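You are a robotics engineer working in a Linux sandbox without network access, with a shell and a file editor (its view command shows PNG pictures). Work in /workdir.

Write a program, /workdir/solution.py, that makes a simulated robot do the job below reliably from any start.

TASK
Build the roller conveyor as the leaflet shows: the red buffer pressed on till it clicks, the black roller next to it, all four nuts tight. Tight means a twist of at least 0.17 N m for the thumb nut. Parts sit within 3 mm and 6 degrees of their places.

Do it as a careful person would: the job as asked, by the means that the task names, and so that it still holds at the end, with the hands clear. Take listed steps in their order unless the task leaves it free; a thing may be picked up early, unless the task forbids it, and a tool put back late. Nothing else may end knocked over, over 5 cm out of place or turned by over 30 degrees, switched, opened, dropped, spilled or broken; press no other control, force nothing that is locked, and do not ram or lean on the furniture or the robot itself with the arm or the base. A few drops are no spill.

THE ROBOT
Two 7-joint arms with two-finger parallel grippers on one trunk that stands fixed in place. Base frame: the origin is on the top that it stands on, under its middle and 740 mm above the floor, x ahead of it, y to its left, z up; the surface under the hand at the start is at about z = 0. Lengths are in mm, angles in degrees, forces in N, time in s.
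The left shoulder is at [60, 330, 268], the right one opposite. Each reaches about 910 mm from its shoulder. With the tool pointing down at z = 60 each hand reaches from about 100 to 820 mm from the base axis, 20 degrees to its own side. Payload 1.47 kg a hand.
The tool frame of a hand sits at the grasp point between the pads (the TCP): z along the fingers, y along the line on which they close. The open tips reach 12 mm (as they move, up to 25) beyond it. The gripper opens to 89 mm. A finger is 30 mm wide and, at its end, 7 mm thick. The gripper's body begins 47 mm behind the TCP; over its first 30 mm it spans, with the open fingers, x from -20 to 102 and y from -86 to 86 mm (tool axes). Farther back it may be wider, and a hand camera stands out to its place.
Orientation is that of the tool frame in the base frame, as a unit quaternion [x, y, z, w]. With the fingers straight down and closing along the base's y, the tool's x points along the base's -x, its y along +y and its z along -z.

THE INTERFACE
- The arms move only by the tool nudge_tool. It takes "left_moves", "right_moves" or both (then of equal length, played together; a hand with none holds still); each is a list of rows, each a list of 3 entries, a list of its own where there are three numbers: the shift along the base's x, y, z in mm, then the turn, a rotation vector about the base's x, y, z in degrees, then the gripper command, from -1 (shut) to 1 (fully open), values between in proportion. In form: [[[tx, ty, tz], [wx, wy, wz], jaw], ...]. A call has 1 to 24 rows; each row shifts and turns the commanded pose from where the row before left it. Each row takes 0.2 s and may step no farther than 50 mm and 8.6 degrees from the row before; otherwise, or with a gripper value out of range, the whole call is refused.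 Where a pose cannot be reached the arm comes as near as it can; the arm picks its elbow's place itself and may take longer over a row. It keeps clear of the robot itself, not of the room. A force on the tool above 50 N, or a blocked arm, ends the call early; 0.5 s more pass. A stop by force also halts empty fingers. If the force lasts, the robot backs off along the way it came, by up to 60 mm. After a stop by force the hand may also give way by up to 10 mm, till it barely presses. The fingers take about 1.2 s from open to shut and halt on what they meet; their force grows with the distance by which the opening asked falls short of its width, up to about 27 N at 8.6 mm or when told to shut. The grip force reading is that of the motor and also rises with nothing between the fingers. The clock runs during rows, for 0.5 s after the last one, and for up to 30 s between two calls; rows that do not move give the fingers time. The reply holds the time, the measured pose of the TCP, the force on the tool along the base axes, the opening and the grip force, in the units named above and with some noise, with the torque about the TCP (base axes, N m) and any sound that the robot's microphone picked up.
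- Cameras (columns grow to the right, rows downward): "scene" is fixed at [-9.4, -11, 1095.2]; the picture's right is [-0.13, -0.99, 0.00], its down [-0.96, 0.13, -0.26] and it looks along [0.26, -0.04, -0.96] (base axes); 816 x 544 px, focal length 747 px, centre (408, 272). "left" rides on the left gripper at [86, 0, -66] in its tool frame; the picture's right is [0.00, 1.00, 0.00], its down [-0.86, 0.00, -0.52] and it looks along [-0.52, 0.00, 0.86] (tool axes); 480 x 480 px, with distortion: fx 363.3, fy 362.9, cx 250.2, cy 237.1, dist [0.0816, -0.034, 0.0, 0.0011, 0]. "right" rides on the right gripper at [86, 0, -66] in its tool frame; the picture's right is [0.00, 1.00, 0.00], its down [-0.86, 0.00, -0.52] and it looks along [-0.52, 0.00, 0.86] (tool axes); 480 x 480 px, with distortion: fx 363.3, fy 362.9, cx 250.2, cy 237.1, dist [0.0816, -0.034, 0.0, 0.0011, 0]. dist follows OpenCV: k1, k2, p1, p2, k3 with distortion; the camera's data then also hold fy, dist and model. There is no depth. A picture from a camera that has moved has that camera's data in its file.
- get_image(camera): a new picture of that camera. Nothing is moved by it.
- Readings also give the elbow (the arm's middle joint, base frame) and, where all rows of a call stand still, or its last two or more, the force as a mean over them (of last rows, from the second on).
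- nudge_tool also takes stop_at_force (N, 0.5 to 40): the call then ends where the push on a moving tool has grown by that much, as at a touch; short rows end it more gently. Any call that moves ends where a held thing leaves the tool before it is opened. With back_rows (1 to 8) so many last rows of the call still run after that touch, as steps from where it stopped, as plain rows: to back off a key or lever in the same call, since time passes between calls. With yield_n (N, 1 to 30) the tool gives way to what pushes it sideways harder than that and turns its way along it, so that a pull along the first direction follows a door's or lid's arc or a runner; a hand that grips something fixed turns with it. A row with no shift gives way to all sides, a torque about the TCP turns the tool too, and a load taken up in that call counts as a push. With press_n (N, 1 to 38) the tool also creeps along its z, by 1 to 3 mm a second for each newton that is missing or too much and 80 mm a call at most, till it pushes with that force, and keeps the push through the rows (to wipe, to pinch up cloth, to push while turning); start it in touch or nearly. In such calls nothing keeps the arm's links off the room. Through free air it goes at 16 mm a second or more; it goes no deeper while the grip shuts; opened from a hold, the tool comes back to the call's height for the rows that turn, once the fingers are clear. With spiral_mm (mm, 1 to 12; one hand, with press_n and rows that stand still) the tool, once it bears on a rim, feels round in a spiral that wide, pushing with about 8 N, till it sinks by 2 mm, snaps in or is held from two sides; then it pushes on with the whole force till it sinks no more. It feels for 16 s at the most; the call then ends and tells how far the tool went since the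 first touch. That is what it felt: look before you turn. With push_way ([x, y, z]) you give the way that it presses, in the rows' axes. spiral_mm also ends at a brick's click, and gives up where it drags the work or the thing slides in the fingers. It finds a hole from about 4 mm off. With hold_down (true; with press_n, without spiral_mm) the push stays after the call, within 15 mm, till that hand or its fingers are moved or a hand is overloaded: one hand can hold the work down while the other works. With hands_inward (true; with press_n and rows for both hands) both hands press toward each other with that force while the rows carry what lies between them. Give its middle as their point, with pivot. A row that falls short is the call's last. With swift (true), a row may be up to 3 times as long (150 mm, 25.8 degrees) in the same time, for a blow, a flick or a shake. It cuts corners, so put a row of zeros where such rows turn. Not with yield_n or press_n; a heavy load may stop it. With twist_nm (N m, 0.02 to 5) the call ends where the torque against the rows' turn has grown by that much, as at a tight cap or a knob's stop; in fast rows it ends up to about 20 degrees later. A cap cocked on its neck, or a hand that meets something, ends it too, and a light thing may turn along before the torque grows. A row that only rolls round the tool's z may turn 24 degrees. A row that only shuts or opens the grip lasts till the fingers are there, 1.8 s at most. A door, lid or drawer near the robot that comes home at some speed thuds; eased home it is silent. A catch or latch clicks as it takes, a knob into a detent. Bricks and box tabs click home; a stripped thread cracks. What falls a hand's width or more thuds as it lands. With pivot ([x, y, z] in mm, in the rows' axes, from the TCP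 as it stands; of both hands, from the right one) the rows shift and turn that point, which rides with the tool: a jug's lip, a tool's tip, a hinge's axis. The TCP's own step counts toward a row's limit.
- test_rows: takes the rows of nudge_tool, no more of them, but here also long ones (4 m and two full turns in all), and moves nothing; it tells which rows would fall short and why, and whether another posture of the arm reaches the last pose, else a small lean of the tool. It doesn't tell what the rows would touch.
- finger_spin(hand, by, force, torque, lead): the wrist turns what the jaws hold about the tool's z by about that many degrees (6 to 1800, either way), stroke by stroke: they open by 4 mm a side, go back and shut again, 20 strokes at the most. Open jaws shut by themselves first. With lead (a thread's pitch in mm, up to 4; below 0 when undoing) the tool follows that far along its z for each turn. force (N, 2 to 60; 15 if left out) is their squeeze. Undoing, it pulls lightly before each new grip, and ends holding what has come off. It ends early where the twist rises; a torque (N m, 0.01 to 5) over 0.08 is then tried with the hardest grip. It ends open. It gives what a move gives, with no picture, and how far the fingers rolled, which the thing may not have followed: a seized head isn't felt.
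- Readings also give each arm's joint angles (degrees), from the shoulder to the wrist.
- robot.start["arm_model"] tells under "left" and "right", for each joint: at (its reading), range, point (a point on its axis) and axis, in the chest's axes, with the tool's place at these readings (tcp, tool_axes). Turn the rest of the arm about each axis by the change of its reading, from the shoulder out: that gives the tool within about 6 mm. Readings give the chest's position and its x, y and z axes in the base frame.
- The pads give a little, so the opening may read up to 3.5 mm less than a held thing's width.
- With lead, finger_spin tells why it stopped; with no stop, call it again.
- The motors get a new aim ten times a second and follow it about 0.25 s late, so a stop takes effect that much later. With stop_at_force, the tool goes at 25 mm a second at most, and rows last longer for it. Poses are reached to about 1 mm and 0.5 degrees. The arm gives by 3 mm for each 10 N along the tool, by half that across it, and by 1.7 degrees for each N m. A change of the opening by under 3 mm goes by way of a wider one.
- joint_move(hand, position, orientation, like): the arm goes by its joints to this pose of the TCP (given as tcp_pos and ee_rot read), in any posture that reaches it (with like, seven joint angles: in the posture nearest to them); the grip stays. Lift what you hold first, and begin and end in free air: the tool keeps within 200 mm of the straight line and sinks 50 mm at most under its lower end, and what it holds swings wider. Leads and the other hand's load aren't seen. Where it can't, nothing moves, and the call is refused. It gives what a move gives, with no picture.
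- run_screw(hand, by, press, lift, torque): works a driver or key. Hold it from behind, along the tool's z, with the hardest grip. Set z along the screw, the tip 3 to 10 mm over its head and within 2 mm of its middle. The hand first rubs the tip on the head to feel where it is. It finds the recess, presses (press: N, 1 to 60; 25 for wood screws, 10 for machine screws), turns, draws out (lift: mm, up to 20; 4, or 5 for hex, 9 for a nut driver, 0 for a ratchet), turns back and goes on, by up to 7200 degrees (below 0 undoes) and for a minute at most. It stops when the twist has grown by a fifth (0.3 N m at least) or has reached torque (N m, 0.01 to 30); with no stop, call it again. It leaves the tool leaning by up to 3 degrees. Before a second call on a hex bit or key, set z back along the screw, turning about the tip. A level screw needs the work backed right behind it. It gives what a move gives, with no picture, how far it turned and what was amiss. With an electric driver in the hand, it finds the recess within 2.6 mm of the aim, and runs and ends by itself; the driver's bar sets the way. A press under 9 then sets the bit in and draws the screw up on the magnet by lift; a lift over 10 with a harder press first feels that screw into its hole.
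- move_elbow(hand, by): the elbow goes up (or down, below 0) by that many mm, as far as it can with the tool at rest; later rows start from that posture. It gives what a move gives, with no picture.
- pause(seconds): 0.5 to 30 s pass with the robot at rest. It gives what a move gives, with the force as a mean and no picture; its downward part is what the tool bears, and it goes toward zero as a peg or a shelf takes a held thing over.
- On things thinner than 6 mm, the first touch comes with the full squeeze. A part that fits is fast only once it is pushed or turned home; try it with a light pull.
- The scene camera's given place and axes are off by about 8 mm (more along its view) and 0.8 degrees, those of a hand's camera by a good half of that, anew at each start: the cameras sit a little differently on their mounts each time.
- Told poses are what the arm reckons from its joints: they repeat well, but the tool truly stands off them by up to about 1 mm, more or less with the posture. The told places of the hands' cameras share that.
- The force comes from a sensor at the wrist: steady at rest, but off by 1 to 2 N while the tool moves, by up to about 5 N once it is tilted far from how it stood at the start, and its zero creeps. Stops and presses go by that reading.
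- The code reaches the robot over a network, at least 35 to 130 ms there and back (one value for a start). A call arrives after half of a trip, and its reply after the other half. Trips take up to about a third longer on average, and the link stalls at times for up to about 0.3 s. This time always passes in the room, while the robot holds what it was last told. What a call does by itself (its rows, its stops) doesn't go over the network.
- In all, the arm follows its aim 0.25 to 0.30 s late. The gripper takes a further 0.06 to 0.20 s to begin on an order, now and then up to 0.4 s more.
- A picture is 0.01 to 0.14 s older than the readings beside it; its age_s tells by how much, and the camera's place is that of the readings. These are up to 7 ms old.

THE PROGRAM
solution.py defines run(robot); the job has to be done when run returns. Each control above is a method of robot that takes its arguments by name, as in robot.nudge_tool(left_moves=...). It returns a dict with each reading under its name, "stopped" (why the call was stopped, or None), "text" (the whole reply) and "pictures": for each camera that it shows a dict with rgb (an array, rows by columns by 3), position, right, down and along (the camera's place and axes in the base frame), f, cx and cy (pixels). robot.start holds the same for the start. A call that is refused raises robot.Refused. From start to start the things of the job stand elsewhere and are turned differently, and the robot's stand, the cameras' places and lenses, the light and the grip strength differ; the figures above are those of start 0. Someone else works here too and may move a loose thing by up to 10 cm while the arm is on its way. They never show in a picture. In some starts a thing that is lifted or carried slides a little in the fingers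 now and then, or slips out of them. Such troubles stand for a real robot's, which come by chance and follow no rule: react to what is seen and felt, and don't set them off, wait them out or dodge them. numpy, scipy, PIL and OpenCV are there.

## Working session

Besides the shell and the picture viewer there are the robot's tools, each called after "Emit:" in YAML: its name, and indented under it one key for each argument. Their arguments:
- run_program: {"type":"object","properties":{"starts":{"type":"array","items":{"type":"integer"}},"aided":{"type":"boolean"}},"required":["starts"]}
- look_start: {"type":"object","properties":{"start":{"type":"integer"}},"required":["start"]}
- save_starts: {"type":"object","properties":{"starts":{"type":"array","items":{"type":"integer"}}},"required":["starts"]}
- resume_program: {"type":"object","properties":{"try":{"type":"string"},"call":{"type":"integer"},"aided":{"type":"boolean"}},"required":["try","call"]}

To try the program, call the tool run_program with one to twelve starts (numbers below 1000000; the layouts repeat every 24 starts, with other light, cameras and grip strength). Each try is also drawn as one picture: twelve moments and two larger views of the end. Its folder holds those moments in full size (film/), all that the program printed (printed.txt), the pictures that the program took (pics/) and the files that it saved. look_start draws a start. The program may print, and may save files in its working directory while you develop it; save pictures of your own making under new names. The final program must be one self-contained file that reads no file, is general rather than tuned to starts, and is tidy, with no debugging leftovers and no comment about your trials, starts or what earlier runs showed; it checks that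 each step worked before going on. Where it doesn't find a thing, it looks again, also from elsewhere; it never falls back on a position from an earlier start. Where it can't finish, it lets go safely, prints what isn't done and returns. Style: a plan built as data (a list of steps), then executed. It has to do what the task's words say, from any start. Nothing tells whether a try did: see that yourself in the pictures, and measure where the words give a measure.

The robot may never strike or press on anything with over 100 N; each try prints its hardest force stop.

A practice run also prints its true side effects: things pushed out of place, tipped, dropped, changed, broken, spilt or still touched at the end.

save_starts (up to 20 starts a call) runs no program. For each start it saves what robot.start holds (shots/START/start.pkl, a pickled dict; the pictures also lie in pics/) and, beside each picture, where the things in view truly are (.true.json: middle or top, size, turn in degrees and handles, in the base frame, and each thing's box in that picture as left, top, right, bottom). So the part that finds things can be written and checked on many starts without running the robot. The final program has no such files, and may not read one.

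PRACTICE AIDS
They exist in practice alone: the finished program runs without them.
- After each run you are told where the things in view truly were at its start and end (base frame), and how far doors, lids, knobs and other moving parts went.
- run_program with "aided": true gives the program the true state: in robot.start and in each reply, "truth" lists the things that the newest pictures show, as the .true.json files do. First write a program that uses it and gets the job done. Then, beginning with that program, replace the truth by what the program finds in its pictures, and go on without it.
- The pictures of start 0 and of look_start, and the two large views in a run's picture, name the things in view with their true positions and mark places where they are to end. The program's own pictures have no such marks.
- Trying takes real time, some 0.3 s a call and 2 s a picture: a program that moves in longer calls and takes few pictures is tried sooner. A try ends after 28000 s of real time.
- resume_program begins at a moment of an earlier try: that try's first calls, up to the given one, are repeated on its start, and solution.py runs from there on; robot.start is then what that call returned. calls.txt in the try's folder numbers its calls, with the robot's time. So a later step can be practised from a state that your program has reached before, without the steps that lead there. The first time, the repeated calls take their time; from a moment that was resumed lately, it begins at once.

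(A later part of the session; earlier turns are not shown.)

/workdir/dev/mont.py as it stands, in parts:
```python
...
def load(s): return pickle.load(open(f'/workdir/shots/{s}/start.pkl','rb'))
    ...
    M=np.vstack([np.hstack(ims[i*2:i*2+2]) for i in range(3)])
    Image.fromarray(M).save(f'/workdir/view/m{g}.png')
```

Emit:
run_program:
  starts: [0,3,5]

```text
start 0: the program ran to its end; ended at 135 s after 122 calls; force stops 0; side effects: none; picture: runs/004_start0/film.png
truly, at the start (base frame, mm): leg sleeve middle [262.0, 231.0, 24.0], turned -86.0 degrees; leg sleeve middle [306.0, 339.0, 24.0], turned -86.0 degrees; leg sleeve middle [310.0, 287.0, 24.0], turned -86.0 degrees; leg sleeve middle [314.0, 235.0, 24.0], turned -86.0 degrees; side rail middle [412.0, -156.0, 11.0], turned -90.0 degrees; guide bar middle [423.0, 161.0, 7.0], turned -90.0 degrees; side rail middle [470.0, -76.0, 11.0], turned -87.0 degrees; guide bar middle [476.0, 222.0, 7.0], turned -87.0 degrees; steel roller middle [228.0, -185.0, 18.0], turned -62.0 degrees; steel roller middle [248.0, -222.0, 18.0], turned -62.0 degrees; steel roller middle [287.0, -296.0, 18.0], turned -62.0 degrees; steel roller middle [307.0, -333.0, 18.0], turned -62.0 degrees; steel roller middle [326.0, -370.0, 18.0], turned -62.0 degrees; brake roller middle [268.0, -259.0, 18.0], turned -62.0 degrees; thumb nut middle [202.0, 331.0, 17.0], turned -86.0 degrees; thumb nut middle [206.0, 279.0, 17.0], turned -86.0 degrees
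truly, at the end (base frame, mm): leg sleeve middle [262.0, 231.0, 24.0], turned -86.0 degrees; leg sleeve middle [306.0, 339.0, 24.0], turned -86.0 degrees; leg sleeve middle [310.0, 287.0, 24.0], turned -86.0 degrees; leg sleeve middle [314.0, 235.0, 24.0], turned -86.0 degrees; side rail middle [412.0, -156.0, 11.0], turned -90.0 degrees; guide bar middle [423.0, 161.0, 7.0], turned -90.0 degrees; side rail middle [470.0, -76.0, 11.0], turned -87.0 degrees; guide bar middle [476.0, 222.0, 7.0], turned -87.0 degrees; steel roller middle [228.0, -185.0, 18.0], turned -62.0 degrees; steel roller middle [248.0, -222.0, 18.0], turned -62.0 degrees; steel roller middle [287.0, -296.0, 18.0], turned -62.0 degrees; steel roller middle [307.0, -333.0, 18.0], turned -62.0 degrees; steel roller middle [326.0, -370.0, 18.0], turned -62.0 degrees; brake roller middle [268.0, -259.0, 18.0], turned -62.0 degrees; thumb nut middle [202.0, 331.0, 17.0], turned -86.0 degrees; thumb nut middle [206.0, 279.0, 17.0], turned -86.0 degrees
5 []
go right [300  20 160] -> [300.3  19.8 160.1] err [0.11 0.   0.11] None [84.1, -4.0, -28.3, 132.8, -2.5, 50.8, -122.4] 73.1 []
go right [300  20 160] -> [299.9  19.8 159.6] err [ 0.11 -0.04 -0.33] None [80.6, -3.9, -24.8, 132.8, -2.2, 50.8, -78.1] 76.2 []
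go right [300  20 160] -> [300.1  19.3 160.4] err [ 0.24 -0.08  0.  ] None [77.2, -3.8, -21.5, 132.7, -1.8, 51.0, -33.0] 79.2 []
go right [300  20 160] -> [299.8  20.2 160.3] err [0.32 0.13 0.08] None [74.1, -3.6, -18.2, 132.6, -1.8, 51.0, 12.2] 82.3 []
go right [300  20 160] -> [299.7  20.1 159. ] err [-0.    0.23  0.46] None [70.9, -3.7, -15.0, 133.0, -1.5, 50.4, 57.1] 85.4 []
go right [345 120 140] -> [345.8 119.8 140.1] err [ 0.32 -0.16  0.  ] None [67.6, 17.8, -11.0, 109.5, 4.2, 53.4, -35.4] 89.6 []
go right [255 120 140] -> [255.2 119.5 140. ] err [-0.24  0.08  0.16] None [73.3, 9.8, -7.1, 120.5, 1.6, 49.6, -24.6] 92.1 []
go right [255 -80 140] -> [254.4 -80.4 139.8] err [-0.08 -0.08  0.  ] None [66.9, -23.7, -15.1, 154.9, -7.9, 48.3, -31.7] 94.9 []
go right [345 -80 140] -> [346.3 -80.7 140.5] err [ 0.24 -0.08  0.  ] None [63.7, -10.6, -22.5, 142.9, -5.6, 47.2, -44.6] 97.5 []
go right [345 -80 130] -> [344.2 -80.6 129.7] err [ 0.   -0.11 -0.11] None [74.5, -10.6, -33.2, 144.2, -8.1, 45.1, -132.6] 101.8 []
go right [255 -80 130] -> [254.9 -79.7 129.5] err [0.   0.11 0.  ] None [74.6, -23.2, -23.1, 155.5, -12.4, 46.5, -118.2] 104.3 []
go right [255 130 130] -> [255.3 130.5 130.2] err [ 0.11 -0.11  0.11] None [85.6, 13.3, -19.5, 118.3, 5.8, 49.5, -117.1] 107.3 []
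go right [345 130 130] -> [345.2 130.4 129.8] err [ 0.   -0.23 -0.11] None [76.1, 20.8, -19.8, 108.2, 8.9, 52.6, -127.9] 109.8 []
go right [ 280 -270  230] -> [ 281.1 -269.4  230.7] err [-0.23  0.11 -0.11] None [53.3, -59.9, -28.4, 155.4, -24.4, 81.8, -138.3] 114.7 []
go right [ 280 -270  110] -> [ 280.2 -270.9  109.7] err [ 0.    0.   -0.11] None [49.2, -51.3, -40.5, 170.9, -36.4, 58.5, -137.8] 117.3 []
go right [ 280 -270  110] -> [ 279.5 -269.3  109.6] err [ 0.   -0.16  0.16] None [33.1, -44.4, -21.6, 172.2, -19.1, 51.9, -60.4] 122.4 []
go right [ 430 -120  230] -> [ 429.5 -121.1  229.4] err [-0.11 -0.23 -0.11] None [67.2, -10.5, -35.8, 125.8, -6.6, 63.0, -145.3] 126.7 []
go right [ 430 -120  230] -> [ 429.9 -119.8  229.2] err [-0.    0.16  0.16] None [59.7, -9.5, -28.6, 125.8, -5.1, 62.6, -56.1] 130.9 []
go right [ 430 -100  100] -> [ 429.  -100.5  100.1] err [0.16 0.   0.  ] None [59.0, 5.4, -27.1, 134.4, 3.7, 40.9, -60.8] 133.6 []

start 3: the program ran to its end; ended at 139 s after 122 calls; force stops 0; side effects: none; picture: runs/004_start3/film.png
truly, at the start (base frame, mm): leg sleeve middle [310.0, 281.0, 24.0], turned -75.0 degrees; leg sleeve middle [333.0, 395.0, 24.0], turned -75.0 degrees; leg sleeve middle [347.0, 345.0, 24.0], turned -75.0 degrees; leg sleeve middle [360.0, 294.0, 24.0], turned -75.0 degrees; side rail middle [418.0, -129.0, 11.0], turned -87.0 degrees; guide bar middle [433.0, 189.0, 7.0], turned -95.0 degrees; side rail middle [462.0, -102.0, 11.0], turned -92.0 degrees; guide bar middle [480.0, 192.0, 7.0], turned -90.0 degrees; steel roller middle [296.0, -197.0, 18.0], turned -86.0 degrees; steel roller middle [299.0, -239.0, 18.0], turned -86.0 degrees; steel roller middle [304.0, -323.0, 18.0], turned -86.0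 degrees; steel roller middle [307.0, -365.0, 18.0], turned -86.0 degrees; steel roller middle [309.0, -407.0, 18.0], turned -86.0 degrees; brake roller middle [301.0, -281.0, 18.0], turned -86.0 degrees; thumb nut middle [233.0, 368.0, 17.0], turned -75.0 degrees; thumb nut middle [246.0, 317.0, 17.0], turned -75.0 degrees
truly, at the end (base frame, mm): leg sleeve middle [310.0, 281.0, 24.0], turned -75.0 degrees; leg sleeve middle [333.0, 395.0, 24.0], turned -75.0 degrees; leg sleeve middle [347.0, 345.0, 24.0], turned -75.0 degrees; leg sleeve middle [360.0, 294.0, 24.0], turned -75.0 degrees; side rail middle [418.0, -129.0, 11.0], turned -87.0 degrees; guide bar middle [433.0, 189.0, 7.0], turned -95.0 degrees; side rail middle [462.0, -102.0, 11.0], turned -92.0 degrees; guide bar middle [480.0, 192.0, 7.0], turned -90.0 degrees; steel roller middle [296.0, -197.0, 18.0], turned -86.0 degrees; steel roller middle [299.0, -239.0, 18.0], turned -86.0 degrees; steel roller middle [304.0, -323.0, 18.0], turned -86.0 degrees; steel roller middle [307.0, -365.0, 18.0], turned -86.0 degrees; steel roller middle [309.0, -407.0, 18.0], turned -86.0 degrees; brake roller middle [301.0, -281.0, 18.0], turned -86.0 degrees; thumb nut middle [233.0, 368.0, 17.0], turned -75.0 degrees; thumb nut middle [246.0, 317.0, 17.0], turned -75.0 degrees
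 74.5, -125.8] 73.7 []
go right [300  20 160] -> [300.2  21.4 159.5] err [0. 0. 0.] None [69.8, -3.3, -14.0, 132.6, -1.0, 50.7, -123.6] 77.1 []
go right [300  20 160] -> [299.3  20.2 159.1] err [ 0.11 -0.04  0.13] None [67.1, -3.5, -11.3, 132.8, -0.9, 50.8, -78.5] 80.0 []
go right [300  20 160] -> [300.   20.1 159.9] err [ 0.08 -0.24  0.08] None [64.3, -3.5, -8.7, 132.7, -0.6, 51.0, -33.9] 83.0 []
go right [300  20 160] -> [300.2  19.9 159.9] err [0.02 0.26 0.18] None [61.6, -3.7, -6.0, 133.0, -0.8, 50.6, 11.4] 85.9 []
go right [300  20 160] -> [300.1  19.6 160.2] err [0.23 0.11 0.23] None [59.0, -3.6, -3.4, 132.8, -0.6, 50.9, 56.2] 88.9 []
go right [345 120 140] -> [346.3 120.4 139.4] err [ 0.24 -0.08  0.08] None [56.5, 17.6, 1.2, 109.4, -0.6, 53.2, -31.9] 93.0 []
go right [255 120 140] -> [254.6 120.2 139.8] err [-0.24 -0.08 -0.08] None [61.3, 9.9, 5.4, 120.3, -0.9, 49.7, -22.9] 95.4 []
go right [255 -80 140] -> [254.9 -81.  140.1] err [-0.08  0.08 -0.16] None [55.2, -23.2, -3.3, 155.1, -1.8, 47.9, -36.8] 98.3 []
go right [345 -80 140] -> [344.4 -80.6 139.5] err [ 0.08  0.08 -0.08] None [50.8, -10.2, -9.4, 143.6, -2.5, 46.5, -46.9] 101.4 []
go right [345 -80 130] -> [345.4 -80.6 129.5] err [ 0.23 -0.34  0.  ] None [57.1, -8.8, -16.0, 143.7, -3.3, 45.2, -136.3] 105.6 []
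go right [255 -80 130] -> [256.1 -78.8 129.8] err [ 0.    0.11 -0.23] None [62.5, -21.5, -10.7, 155.4, -5.6, 45.8, -123.8] 108.7 []
go right [255 130 130] -> [254.9 130.  130.3] err [ 0.   -0.23  0.23] None [68.8, 12.4, -1.9, 118.5, 0.8, 49.2, -113.4] 111.7 []
go right [345 130 130] -> [344.4 129.  129.5] err [0.23 0.23 0.  ] None [64.5, 19.5, -6.8, 108.7, 2.5, 51.9, -123.5] 115.0 []
go right [ 280 -270  230] -> [ 280.1 -269.9  230.3] err [-0.11 -0.11 -0.23] None [42.9, -56.0, -21.3, 156.0, -17.7, 78.7, -146.0] 119.7 []
go right [ 280 -270  110] -> [ 279.6 -270.   109.7] err [-0.11 -0.23 -0.23] None [40.1, -46.5, -30.0, 171.6, -26.3, 54.1, -145.5] 122.2 []
go right [ 280 -270  110] -> [ 280.4 -269.3  110. ] err [ 0.08 -0.08  0.65] None [23.4, -42.4, -9.7, 172.5, -8.7, 50.0, -67.6] 126.4 []
go right [ 430 -120  230] -> [ 430.  -122.1  230.2] err [-0.23  0.23  0.11] None [50.1, -9.3, -19.8, 126.1, -3.5, 62.4, -147.8] 131.3 []
go right [ 430 -120  230] -> [ 429.8 -119.1  229.6] err [-0.08 -0.08  0.16] None [42.2, -8.4, -12.0, 125.6, -1.8, 62.7, -58.8] 135.5 []
go right [ 430 -100  100] -> [ 430.6 -100.1  100.5] err [ 0.   -0.16 -0.16] None [42.1, 5.1, -10.3, 134.1, 1.6, 41.1, -59.5] 138.0 []

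start 5: the program ran to its end; ended at 135 s after 122 calls; force stops 0; side effects: none; picture: runs/004_start5/film.png
truly, at the start (base frame, mm): leg sleeve middle [265.0, 271.0, 24.0], turned -68.0 degrees; leg sleeve middle [275.0, 387.0, 24.0], turned -68.0 degrees; leg sleeve middle [294.0, 338.0, 24.0], turned -68.0 degrees; leg sleeve middle [313.0, 290.0, 24.0], turned -68.0 degrees; side rail middle [420.0, -110.0, 11.0], turned -89.0 degrees; guide bar middle [438.0, 255.0, 7.0], turned -91.0 degrees; side rail middle [470.0, -155.0, 11.0], turned -92.0 degrees; guide bar middle [477.0, 218.0, 7.0], turned -90.0 degrees; steel roller middle [287.0, -187.0, 18.0], turned -82.0 degrees; steel roller middle [292.0, -229.0, 18.0], turned -82.0 degrees; steel roller middle [304.0, -312.0, 18.0], turned -82.0 degrees; steel roller middle [309.0, -354.0, 18.0], turned -82.0 degrees; steel roller middle [315.0, -395.0, 18.0], turned -82.0 degrees; brake roller middle [298.0, -270.0, 18.0], turned -82.0 degrees; thumb nut middle [178.0, 348.0, 17.0], turned -68.0 degrees; thumb nut middle [198.0, 300.0, 17.0], turned -68.0 degrees
truly, at the end (base frame, mm): leg sleeve middle [265.0, 271.0, 24.0], turned -68.0 degrees; leg sleeve middle [275.0, 387.0, 24.0], turned -68.0 degrees; leg sleeve middle [294.0, 338.0, 24.0], turned -68.0 degrees; leg sleeve middle [313.0, 290.0, 24.0], turned -68.0 degrees; side rail middle [420.0, -110.0, 11.0], turned -89.0 degrees; guide bar middle [438.0, 255.0, 7.0], turned -91.0 degrees; side rail middle [470.0, -155.0, 11.0], turned -92.0 degrees; guide bar middle [477.0, 218.0, 7.0], turned -90.0 degrees; steel roller middle [287.0, -187.0, 18.0], turned -82.0 degrees; steel roller middle [292.0, -229.0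, 18.0], turned -82.0 degrees; steel roller middle [304.0, -312.0, 18.0], turned -82.0 degrees; steel roller middle [309.0, -354.0, 18.0], turned -82.0 degrees; steel roller middle [315.0, -395.0, 18.0], turned -82.0 degrees; brake roller middle [298.0, -270.0, 18.0], turned -82.0 degrees; thumb nut middle [178.0, 348.0, 17.0], turned -68.0 degrees; thumb nut middle [198.0, 300.0, 17.0], turned -68.0 degrees
71.3 []
go right [300  20 160] -> [299.3  20.3 160.4] err [0. 0. 0.] None [83.7, -4.1, -27.7, 132.9, -2.5, 50.8, -122.4] 74.8 []
go right [300  20 160] -> [300.9  19.4 159.2] err [ 0.11 -0.04 -0.08] None [80.0, -3.8, -24.4, 132.9, -2.1, 50.7, -78.0] 77.8 []
go right [300  20 160] -> [299.9  20.2 159.8] err [ 0.24 -0.08 -0.08] None [76.8, -3.6, -21.0, 132.7, -1.7, 50.9, -33.2] 80.9 []
go right [300  20 160] -> [299.7  19.6 160.2] err [0.12 0.3  0.33] None [73.5, -3.8, -17.7, 132.9, -1.8, 50.7, 12.4] 84.0 []
go right [300  20 160] -> [300.   20.7 160.4] err [-0.11  0.11  0.23] None [70.4, -3.7, -14.6, 132.8, -1.2, 50.6, 56.8] 87.0 []
go right [345 120 140] -> [345.7 120.1 139.9] err [ 0.    0.   -0.16] None [66.9, 17.7, -10.2, 109.7, 3.9, 53.0, -35.2] 91.3 []
go right [255 120 140] -> [255.  120.1 140.2] err [-0.08  0.08 -0.32] None [72.6, 9.9, -6.2, 120.2, 1.3, 49.9, -24.6] 93.7 []
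go right [255 -80 140] -> [253.8 -80.  140.3] err [-0.49  0.16  0.16] None [66.8, -24.2, -15.0, 155.3, -7.9, 48.0, -31.6] 96.8 []
go right [345 -80 140] -> [346.  -80.8 139.7] err [ 0.32 -0.16  0.  ] None [63.8, -10.5, -22.5, 143.0, -5.6, 47.1, -44.5] 99.3 []
go right [345 -80 130] -> [345.6 -80.  130.3] err [ 0.    0.23 -0.11] None [73.5, -10.4, -32.1, 143.9, -8.0, 45.1, -132.7] 103.5 []
go right [255 -80 130] -> [254.9 -79.9 129.4] err [ 0.23 -0.11 -0.11] None [73.9, -22.8, -22.4, 155.3, -11.8, 46.8, -118.9] 106.0 []
go right [255 130 130] -> [255.2 129.8 130.4] err [ 0.   -0.11 -0.11] None [85.0, 13.1, -18.8, 118.5, 5.7, 49.3, -117.2] 109.1 []
go right [345 130 130] -> [344.9 130.3 129.8] err [-0.23 -0.23 -0.23] None [75.5, 20.6, -19.1, 108.3, 8.7, 52.4, -128.0] 111.5 []
go right [ 280 -270  230] -> [ 279.9 -269.9  229.9] err [ 0.    0.34 -0.11] None [52.4, -59.9, -27.6, 155.8, -24.0, 81.5, -138.8] 115.7 []
go right [ 280 -270  110] -> [ 280.1 -270.   110.7] err [ 0.11 -0.23  0.  ] None [49.5, -51.0, -40.1, 170.6, -36.0, 58.7, -137.6] 118.2 []
go right [ 280 -270  110] -> [ 280.5 -270.   110.3] err [-0.16 -0.    0.16] None [32.9, -44.6, -21.7, 172.2, -19.1, 51.8, -60.7] 122.5 []
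go right [ 430 -120  230] -> [ 430.4 -119.9  230.6] err [0.   0.   0.11] None [67.1, -10.3, -35.6, 125.5, -6.7, 63.1, -144.9] 127.2 []
go right [ 430 -120  230] -> [ 430.2 -120.   230.4] err [-0.08  0.4   0.08] None [60.4, -9.9, -29.2, 125.9, -5.6, 62.4, -55.8] 131.4 []
go right [ 430 -100  100] -> [ 430.1 -100.3  100.2] err [ 0.   -0.49  0.  ] None [59.7, 5.8, -28.0, 134.0, 4.5, 41.4, -61.7] 134.1 []
```

```bash
cd /workdir; cat > dev/ld.py <<'E'
import pickle,numpy as np,cv2
from scipy.spatial.transform import Rotation as Rot
np.set_printoptions(suppress=True,precision=2,linewidth=200)
def log(run): return pickle.load(open(f'/workdir/runs/{run}/log.pkl','rb'))
def grid(ims,cols,out,sc=1,labels=None):
    o=[]
    for i,im in enumerate(ims):
        im=np.ascontiguousarray(im).astype(np.uint8)
        if im.ndim==2: im=np.dstack([im]*3)
        if sc!=1: im=cv2.resize(im,None,fx=sc,fy=sc,interpolation=cv2.INTER_CUBIC if sc>1 else cv2.INTER_AREA)
        im=im.copy();cv2.putText(im,str(i if labels is None else labels[i]),(3,14),0,0.5,(0,255,0),1);o.append(im)
    h=max(i.shape[0] for i in o);w=max(i.shape[1] for i in o)
    o=[np.pad(i,((0,h-i.shape[0]),(0,w-i.shape[1]),(0,0))) for i in o]
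    while len(o)%cols:o.append(np.zeros_like(o[0]))
    cv2.imwrite('/workdir/view/'+out+'.png',np.vstack([np.hstack(o[i:i+cols]) for i in range(0,len(o),cols)])[:,:,::-1])
E
cd dev; python3 - <<'E'
from ld import *
L=log('004_start0')
grid([l['pic']['rgb'] for l in L[:20]],5,'a',0.66)
for l in L[:40:3]:
    h=l['hand'];d=l['read'];p=l['pic'];R=Rot.from_quat(d[h+'_ee_rot'])
    C=np.array([p['right'],p['down'],p['along']]).T
    print(h,R.inv().apply(p['position']-d[h+'_tcp_pos']),(R.inv()*Rot.from_matrix(C)).as_euler('ZXY',degrees=True),d[h+'_tcp_pos'],p['age_s'])
E
```

```text
left [ 86.7   -0.19 -66.  ] [ 90.1  -31.13   0.  ] [329.3, 19.7, 300.4] 0.022
left [ 86.8   -0.14 -65.8 ] [ 90.11 -31.16   0.09] [300.1, 20.1, 159.7] 0.045
left [ 86.69  -0.14 -66.05] [ 89.98 -31.17  -0.03] [344.3, 120.3, 139.1] 0.027
left [ 86.79   0.31 -65.85] [ 90.04 -31.2   -0.04] [345.4, -79.4, 139.9] 0.026
left [ 86.36  -0.27 -65.66] [ 90.06 -31.23   0.05] [254.4, 129.6, 129.8] 0.04
left [ 86.5   -0.38 -66.  ] [ 90.15 -31.2    0.07] [279.7, 290.1, 110.4] 0.023
left [ 86.61   0.06 -66.02] [ 90.11 -31.22  -0.02] [430.5, 209.9, 230.1] 0.027
right [ 87.    -0.67 -66.1 ] [ 90.02 -31.2    0.02] [299.9, 19.8, 159.9] 0.036
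right [ 85.97  -0.16 -66.  ] [ 90.08 -31.09  -0.03] [299.9, 20.1, 160.3] 0.046
right [ 86.07  -0.74 -66.01] [ 89.94 -31.19  -0.04] [255.2, 119.5, 140.0] 0.027
right [ 86.63  -0.7  -65.83] [ 90.1  -31.22   0.04] [344.1, -80.5, 129.9] 0.021
right [ 87.13  -0.6  -66.03] [ 90.11 -31.23   0.04] [345.1, 129.9, 129.6] 0.034
right [ 85.8   -0.43 -66.3 ] [ 90.08 -31.11   0.01] [279.6, -269.3, 109.6] 0.028
right [ 86.1   -0.31 -66.3 ] [ 90.   -31.09  -0.08] [428.9, -100.2, 100.5] 0.044
```

View /workdir/view/a.png

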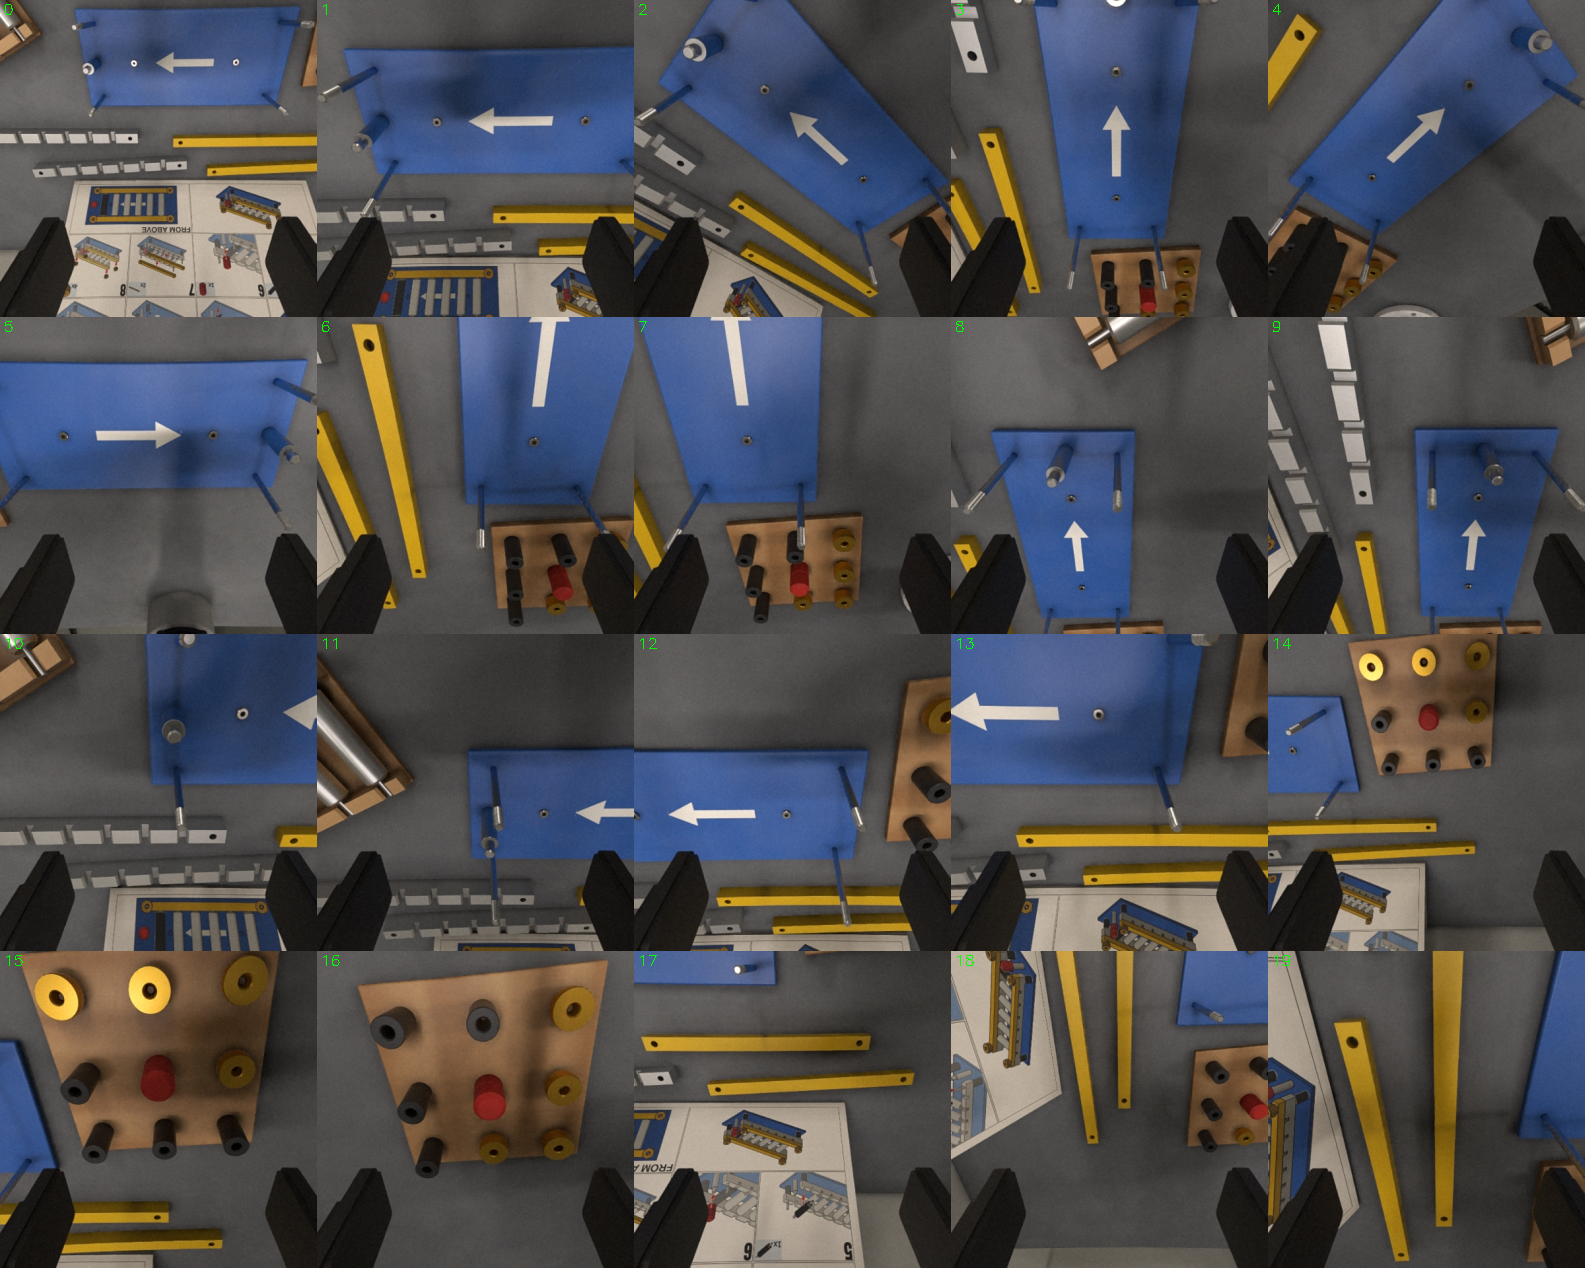

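```bash
cd /workdir/dev; cat > core0.py <<'E'
import numpy as np, cv2
from scipy.spatial.transform import Rotation as Rot
from scipy.optimize import least_squares
from scipy import ndimage as ndi
class View:
    def __init__(s,pic,mount=None):
        s.pic=pic; s.rgb=np.asarray(pic['rgb'],np.float32)
        s.p0=np.array(pic['position'],float)
        s.R0=Rot.from_matrix(np.array([pic['right'],pic['down'],pic['along']],float).T).as_matrix()
        s.f=np.array([pic['f'],pic.get('fy',pic['f'])]); s.c=np.array([pic['cx'],pic['cy']]); s.dist=np.array(pic.get('dist',np.zeros(5)),float)
        s.set_mount(np.zeros(6) if mount is None else mount)
    def set_mount(s,m):
        s.R=s.R0@Rot.from_rotvec(m[3:6],degrees=True).as_matrix(); s.p=s.p0+s.R0@m[:3]
    def project(s,P):
        q=(np.asarray(P,float)-s.p)@s.R
        z=np.maximum(q[...,2],1e-3); x=q[...,0]/z; y=q[...,1]/z
        r2=np.minimum(x*x+y*y,1.5);k1,k2,p1,p2,k3=s.dist
        g=1+r2*(k1+r2*(k2+r2*k3))
        return np.stack([x*g+2*p1*x*y+p2*(r2+2*x*x),y*g+p1*(r2+2*y*y)+2*p2*x*y],-1)*s.f+s.c
    def rays(s,uv):
        K=np.array([[s.f[0],0,s.c[0]],[0,s.f[1],s.c[1]],[0,0,1]])
        n=cv2.undistortPoints(np.asarray(uv,float).reshape(-1,1,2),K,s.dist).reshape(-1,2)
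        return np.c_[n,np.ones(len(n))]@s.R.T
    def on_plane(s,uv,z):
        d=s.rays(uv); return s.p+d*((z-s.p[2])/d[:,2])[:,None]
    def ortho(s,x0,x1,y0,y1,z,res,img=None):
        X,Y=np.meshgrid(np.arange(x1,x0,-res),np.arange(y1,y0,-res),indexing='ij')
        uv=s.project(np.stack([X,Y,np.full_like(X,z)],-1)).astype(np.float32)
        return cv2.remap(s.rgb if img is None else img,uv[...,0],uv[...,1],cv2.INTER_CUBIC)
E
python3 - <<'E'
from ld import *
from core0 import *
L=log('004_start0')
for i in (0,1,3,5):
    v=View(L[i]['pic']); im=v.rgb
    b=(im[...,2]-im[...,0])/(im.sum(2)+10)
    m=(b>0.12).astype(np.uint8)
    n,lab,st,c=cv2.connectedComponentsWithStats(m);k=1+st[1:,4].argmax()
    cs,h=cv2.findContours((lab==k).astype(np.uint8),cv2.RETR_CCOMP,cv2.CHAIN_APPROX_NONE)
    for c in sorted(cs,key=lambda c:-cv2.contourArea(c))[:4]:
        P=v.on_plane(c[:,0],8)[:,:2].astype(np.float32)
        r=cv2.minAreaRect(P);print(i,np.round(r[0],1),np.round(r[1],1),round(r[2],1))
        if 50<max(r[1])<90: print(cv2.approxPolyDP(P,2,True)[:,0].tolist())
o=[np.clip(View(L[i]['pic']).ortho(220,380,-130,190,8,0.4),0,255) for i in (0,1,3,5)]
grid(o,2,'a')
E
```

```text
0 [307.5  49.6] [129.7 287.2] 0.2
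0 [303.   46.9] [28.3 82.3] 8.5
[[304.75335693359375, 5.857034206390381], [291.41888427734375, 31.39362335205078], [299.69354248046875, 32.48265075683594], [299.22564697265625, 86.17638397216797], [306.87744140625, 88.88457489013672], [311.1872863769531, 87.5400161743164], [311.6964111328125, 32.75333023071289], [318.78363037109375, 31.968225479125977], [319.6731262207031, 28.206056594848633]]
0 [305.8 -23.7] [10.9 11.9] 41.6
0 [305.6 117.9] [10.9 10.3] 48.0
1 [308.8  29.8] [159.1 292.1] 6.8
1 [303.2  47.3] [28.  81.6] 8.5
[[304.9166564941406, 6.53810977935791], [291.6585693359375, 30.560291290283203], [300.18603515625, 32.05276870727539], [299.79925537109375, 86.74503326416016], [309.31683349609375, 88.86986541748047], [311.39923095703125, 87.28075408935547], [311.885986328125, 32.39130401611328], [319.0750427246094, 31.934993743896484], [319.8038635253906, 29.30263900756836]]
1 [306.9 -24.2] [10.   9.4] 40.2
1 [306.3 119.2] [9.9 9. ] 48.8
3 [300.5  92.7] [127.8 328.7] 0.3
3 [297.8  49.8] [27.9 82.9] 8.3
[[301.2365417480469, 8.422818183898926], [286.2154235839844, 32.609764099121094], [295.3126220703125, 35.49030685424805], [296.06219482421875, 91.42718505859375], [305.63677978515625, 90.55013275146484], [305.8215637207031, 34.79338073730469], [314.3106994628906, 33.38475799560547]]
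3 [300.7 -21.2] [ 9.9 10. ] 46.1
3 [300.3 122.4] [8.7 9.7] 37.3
5 [286.2  45.4] [315.1 159. ] 88.5
5 [300.7  44.7] [81.6 28.8] 81.3
[[298.849365234375, 3.924408197402954], [283.580810546875, 27.80864143371582], [292.8169860839844, 29.534603118896484], [292.19171142578125, 84.14971160888672], [294.94354248046875, 86.25900268554688], [303.6570129394531, 84.87775421142578], [303.6570739746094, 30.496761322021484], [312.6831359863281, 27.759828567504883]]
5 [298. -27.] [9.3 9.7] 49.5
5 [297.2 116.7] [8.9 9.4] 40.8
```

View /workdir/view/a.png

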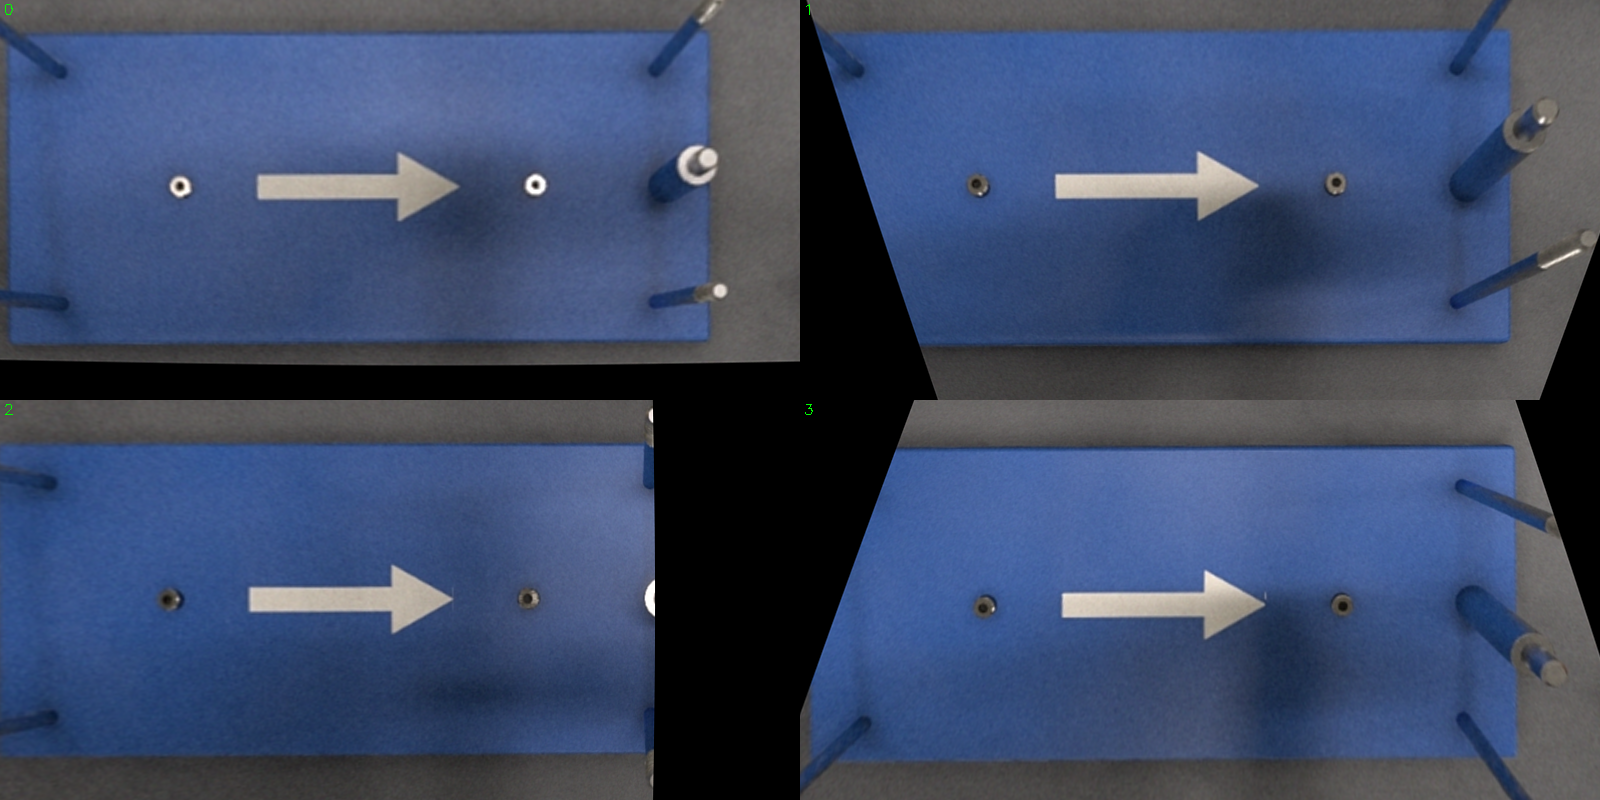

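```bash
cd /workdir/dev; cat >> core0.py <<'E'
def sample(img,uv):
    uv=np.asarray(uv,np.float32); sh=uv.shape[:-1]
    uv=uv.reshape(sh[0],-1,2)
    o=cv2.remap(img,uv[...,0],uv[...,1],cv2.INTER_CUBIC,borderMode=cv2.BORDER_REPLICATE)
    return o.reshape(sh+img.shape[2:])
def steps(img,uv,nrm,reach,sign=1):
    t=np.arange(-reach-1.5,reach+1.51,0.5)
    tan=nrm[:,::-1]*[1,-1]
    prof=sum(sample(img,uv[:,None]+nrm[:,None]*t[None,:,None]+tan[:,None]*k) for k in(-1,0,1))/3
    g=ndi.gaussian_filter1d(prof,1.6,axis=1,order=1,mode='nearest')*2
    g=np.abs(g) if sign==0 else g*sign
    g=g[:,2:-2];t=t[2:-2]
    k=g[:,1:-1].argmax(1)+1;i=np.arange(len(k))
    a,b,c=g[i,k-1],g[i,k],g[i,k+1]
    ok=(b>=a)&(b>=c)
    return t[k]+0.25*(a-c)/np.minimum(a-2*b+c,-1e-6)*ok,np.where(ok,b,0)
def pose2(x,y,yaw,P):
    c,s=np.cos(np.radians(yaw)),np.sin(np.radians(yaw))
    P=np.asarray(P,float)
    return np.stack([x+c*P[...,0]-s*P[...,1],y+s*P[...,0]+c*P[...,1],P[...,2]],-1)
E
cat > ba.py <<'E'
from ld import *
from core0 import *
import sys
def poly(V,ns):
    P=[];N=[]
    for a,b,n in zip(V,np.roll(V,-1,0),ns):
        if n==0: continue
        d=b-a;l=np.linalg.norm(d);t=np.linspace(2/l,1-2/l,n)
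        P.append(a+t[:,None]*d);N.append(np.tile([d[1]/l,-d[0]/l,0],(n,1)))
    return np.vstack(P),np.vstack(N)
def model(D,camlocal):
    zp,L,W,a0,a1,a2,w1,w2,za=D
    A=np.array([[a0,-w1],[a1,-w1],[a1,-w2],[a2,0],[a1,w2],[a1,w1],[a0,w1]]);A=np.c_[A,np.full(7,zp+za)]
    P1,N1=poly(A,[20,4,12,12,4,20,6])
    B=np.array([[-L,-W,zp],[L,-W,zp],[L,W,zp],[-L,W,zp]])
    P2,N2=poly(B,[50,25,50,25])
    near=((camlocal-P2)*N2).sum(1)>0
    P2[near,2]=0
    return np.vstack([P1,P2]),np.vstack([N1,N2]),np.r_[np.zeros(len(P1)),1+near].astype(int)
def measure(v,pl,D,reach):
    cl=pose2(0,0,-pl[2],v.p-[pl[0],pl[1],0])
    P,N,cls=model(D,cl)
    uv=v.project(pose2(*pl,P));T=np.c_[-N[:,1],N[:,0],N[:,2]]
    t=v.project(pose2(*pl,P+T*.1))-uv;n=t[:,::-1]*[1,-1];n/=np.linalg.norm(n,axis=1)[:,None]
    n*=np.sign(((v.project(pose2(*pl,P+N*.1))-uv)*n).sum(1))[:,None]
    o1,s1=steps(v.rgb[...,0].copy(),uv,n,reach,-1)
    o2,s2=steps(v.rgb[...,2]-v.rgb[...,0],uv,n,reach,-1)
    o=np.where(cls==0,o1,o2);s=np.where(cls==0,s1,s2)
    ok=(s>3)&(uv>6).all(1)&(uv<474).all(1)&~((uv[:,1]>320)&(abs(uv[:,0]-250)>120))
    return cl,ok,(uv+n*o[:,None])[ok],n[ok],cls[ok]
def init(v):
    im=v.rgb;b=(im[...,2]-im[...,0])/(im.sum(2)+10)
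    n,lab,st,c=cv2.connectedComponentsWithStats((b>0.12).astype(np.uint8));k=1+st[1:,4].argmax()
    m=cv2.morphologyEx((lab==k).astype(np.uint8),cv2.MORPH_OPEN,np.ones((11,11)))
    cs,h=cv2.findContours(m,cv2.RETR_EXTERNAL,cv2.CHAIN_APPROX_NONE)
    r=cv2.minAreaRect(v.on_plane(max(cs,key=len)[:,0],8)[:,:2].astype(np.float32))
    a=r[2]+(90 if r[1][0]<r[1][1] else 0)
    return np.array([*r[0],a%180-180])
D0=np.array([8,140,62,-40,16,40,5,14,0.])
def solve(run,hand,freeD=True,D0=D0,idx=None):
    L=[l for l in log(run) if l['hand']==hand and l['tag']=='plate']
    if idx: L=[L[i] for i in idx]
    V=[View(l['pic']) for l in L]
    x=np.r_[np.zeros(6),init(V[0]),D0,0,0,0]
    for it,reach in enumerate((18,12,8,4,3,2,2)):
        for v in V:v.set_mount(x[:6])
        M=[measure(v,x[6:9],x[9:18],reach) for v in V]
        def res(x,split=False):
            r=[]
            for v,(cl,ok,uv,n,cls) in zip(V,M):
                v.set_mount(x[:6]);P=model(x[9:18],cl)[0][ok]
                r.append(((v.project(pose2(*x[6:9],P))-uv)*n).sum(1)+x[18+cls])
            if split:return r
            w=0.02 if it>3 and freeD else 30
            return np.concatenate(r+[(x[9:18]-D0)*w,x[18:]*(0.1 if it>3 else 30)])
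        x=least_squares(res,x,loss='soft_l1' if it<3 else 'cauchy',f_scale=reach/6,max_nfev=15).x
    return x,V,M,res(x,True),L
if __name__=='__main__':
  for run in('004_start0','004_start3','004_start5'):
    for hand in('left','right'):
        x,V,M,r,L=solve(run,hand)
        print(run,hand,'mount',x[:6],'plate',x[6:9]);print('  D',x[9:18],'bias',x[18:])
        print('  rms',np.array([np.median(abs(a))*1.48 for a in r]))
E
time python3 ba.py
```

```text
004_start0 left mount [-1.78 -3.    2.6   0.28  0.05  0.19] plate [301.96  45.52 -89.94]
  D [  6.   139.41  61.41 -39.85  16.01  40.07   4.6   13.51   1.45] bias [0.26 0.34 0.01]
  rms [0.18 0.27 0.19 0.14 0.14 0.38 0.21 0.34 0.26 0.21 1.01 0.24 0.21 0.24]
004_start0 right mount [-0.03 -8.05  0.09  0.46 -0.15 -0.07] plate [301.75  44.47 -90.01]
  D [ -0.   139.77  61.83 -40.    15.81  40.15   4.69  13.7    1.5 ] bias [ 0.17 -0.12  0.33]
  rms [0.15 0.2  0.16 0.44 0.42 0.13 0.14 0.16 0.14 0.19 0.37 0.32 0.32 0.14]
004_start3 left mount [-1.15  0.66  5.04  0.14 -0.02 -0.32] plate [301.98  45.44 -90.  ]
  D [  5.96 139.72  61.74 -39.96  15.93  40.3    4.7   13.75   1.47] bias [ 0.12  0.04 -0.57]
  rms [0.23 0.2  0.17 0.21 0.11 0.2  0.09 0.1  0.29 0.19 0.11 0.46 0.65 0.52]
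004_start3 right mount [ 1.17 -7.63  5.51  0.1   0.57 -0.36] plate [301.55  44.86 -89.93]
  D [  4.5  139.41  61.57 -40.08  15.83  39.9    4.63  13.56   1.55] bias [0.27 0.32 0.52]
  rms [0.19 0.12 0.55 0.16 0.33 0.25 0.17 0.28 0.24 0.13 0.19 0.46 0.23 0.17]
004_start5 left mount [-2.78 -6.07  0.36 -0.3  -0.43  0.26] plate [301.64  44.86 -90.02]
  D [  0.09 139.69  61.62 -39.97  15.94  40.09   4.63  13.6    1.4 ] bias [0.32 0.09 0.73]
  rms [0.3  0.5  0.2  0.13 0.52 0.22 0.37 0.29 0.13 0.17 0.11 0.16 0.24 0.1 ]
004_start5 right mount [ 3.88  2.17  2.76 -0.   -0.3  -0.87] plate [301.73  44.41 -89.98]
  D [  5.74 139.55  61.58 -39.97  15.98  39.96   4.59  13.51   1.6 ] bias [ 0.4   0.49 -0.17]
  rms [0.21 0.11 0.23 0.16 0.14 0.13 0.21 0.6  0.27 0.14 0.23 0.15 0.17 0.21]
real	1m2.979s
user	1m31.676s
sys	0m0.243s
```

```bash
cd /workdir/dev; cat > m1.py <<'E'
from ba import *
import os
D1=np.array([6,139.6,61.6,-40,16,40,4.6,13.6,1.5])
def cal(run,hand):
    f=f'/workdir/dev/cal_{run}_{hand}.npy'
    if not os.path.exists(f): np.save(f,solve(run,hand,False,D1)[0])
    return np.load(f)
def side(v,c,half,z0,z1,res=0.1):
    # vertical billboard through c facing the camera
    d=np.r_[c[0]-v.p[0],c[1]-v.p[1]];d/=np.linalg.norm(d);t=np.array([d[1],-d[0]])
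    Z,S=np.meshgrid(np.arange(z1,z0,-res),np.arange(-half,half,res),indexing='ij')
    im=np.clip(sample(v.rgb,v.project(np.stack([c[0]+S*t[0],c[1]+S*t[1],Z],-1)))*1.4,0,255).astype(np.uint8)
    for z in range(int(z0//5*5+5),int(z1),5):
        r=int((z1-z)/res);im[r,:12]=(255,255,0)
        if z%10==0: cv2.putText(im,str(z),(13,r+4),0,0.4,(255,255,0),1)
    for s in range(-int(half),int(half)+1):
        k=min(int((s+half)/res),im.shape[1]-1);im[-(12 if s%5==0 else 5):,k]=(255,255,0)
    return im
if __name__=='__main__':
    run='004_start3';L=log(run);x=cal(run,'left');print(x)
    o=[]
    for i,loc in((3,(-118,46)),(6,(-118,46)),(10,(118,46)),(11,(118,46)),(11,(122,0)),(1,(122,0)),(8,(122,0))):
        v=View(L[i]['pic'],x[:6]);c=pose2(*x[6:9],[*loc,0])
        o.append(side(v,c,11,0,100))
    grid(o,7,'a')
E
python3 m1.py
```

```text
[ -1.14   0.61   4.98   0.12  -0.02  -0.32 301.99  45.42 -90.     6.   139.6   61.61 -39.9   16.    40.     4.6   13.6    1.5    0.28   0.25  -0.34]
```

View /workdir/view/a.png

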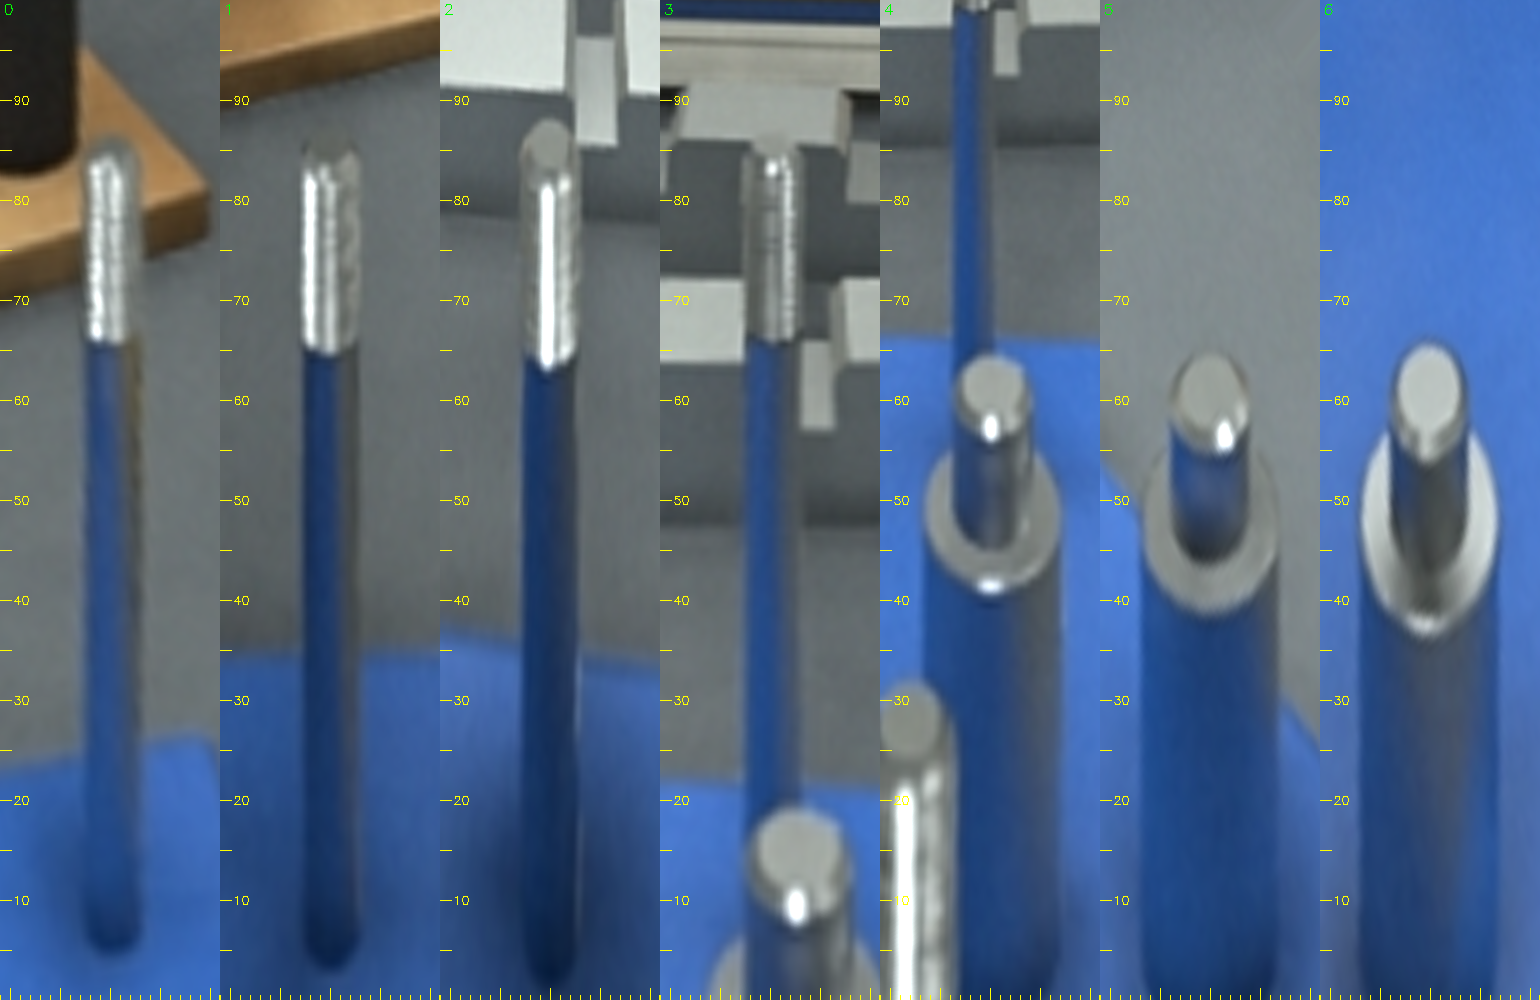

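```bash
cd /workdir/dev; cat > m2.py <<'E'
from m1 import *
def top(v,c,yaw,hx,hy,z,res=0.1,gain=1.4):
    B,A=np.meshgrid(np.arange(hy,-hy,-res),np.arange(-hx,hx,res),indexing='ij')
    im=np.clip(sample(v.rgb,v.project(pose2(c[0],c[1],yaw,np.stack([A,B,A*0+z],-1))))*gain,0,255).astype(np.uint8)
    for s in range(-int(hx),int(hx)+1):
        if res>0.15 and s%2: continue
        k=min(int((s+hx)/res),im.shape[1]-1);im[-(12 if s%10==0 else 5):,k]=(0,255,0)
    for s in range(-int(hy),int(hy)+1):
        if res>0.15 and s%2: continue
        k=min(int((s+hy)/res),im.shape[0]-1);im[k,:(12 if s%10==0 else 5)]=(0,255,0)
    return im
if __name__=='__main__':
    run='004_start0';L=log(run);x=cal(run,'left');xr=cal(run,'right')
    V=lambda i:View(L[i]['pic'],(x if i<20 else xr)[:6])
    o=[top(V(16),(310,287),0,15,15,39),top(V(15),(206,279),0,15,15,25),top(V(16),(206,279),0,15,15,25),top(V(16),(258,283),0,15,15,35),top(V(19),(470,104),0,15,15,14),
       side(V(16),(306,339),15,0,50),side(V(16),(258,283),15,0,55),side(V(16),(254,335),15,0,45),side(V(14),(258,283),15,0,55),side(V(15),(258,283),15,0,55)]
    grid(o,5,'a')
    o=[top(V(37),(412,-156),-90,140,14,22,0.18),top(V(39),(412,-156),-90,140,14,22,0.18),top(V(39),(470,-76),-87,140,14,22,0.18),top(V(35),(268,-259),28,140,30,18,0.18),top(V(36),(268,-259),28,140,30,18,0.18)]
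    grid(o,1,'b')
E
python3 m2.py
```

```text
(no output)
```

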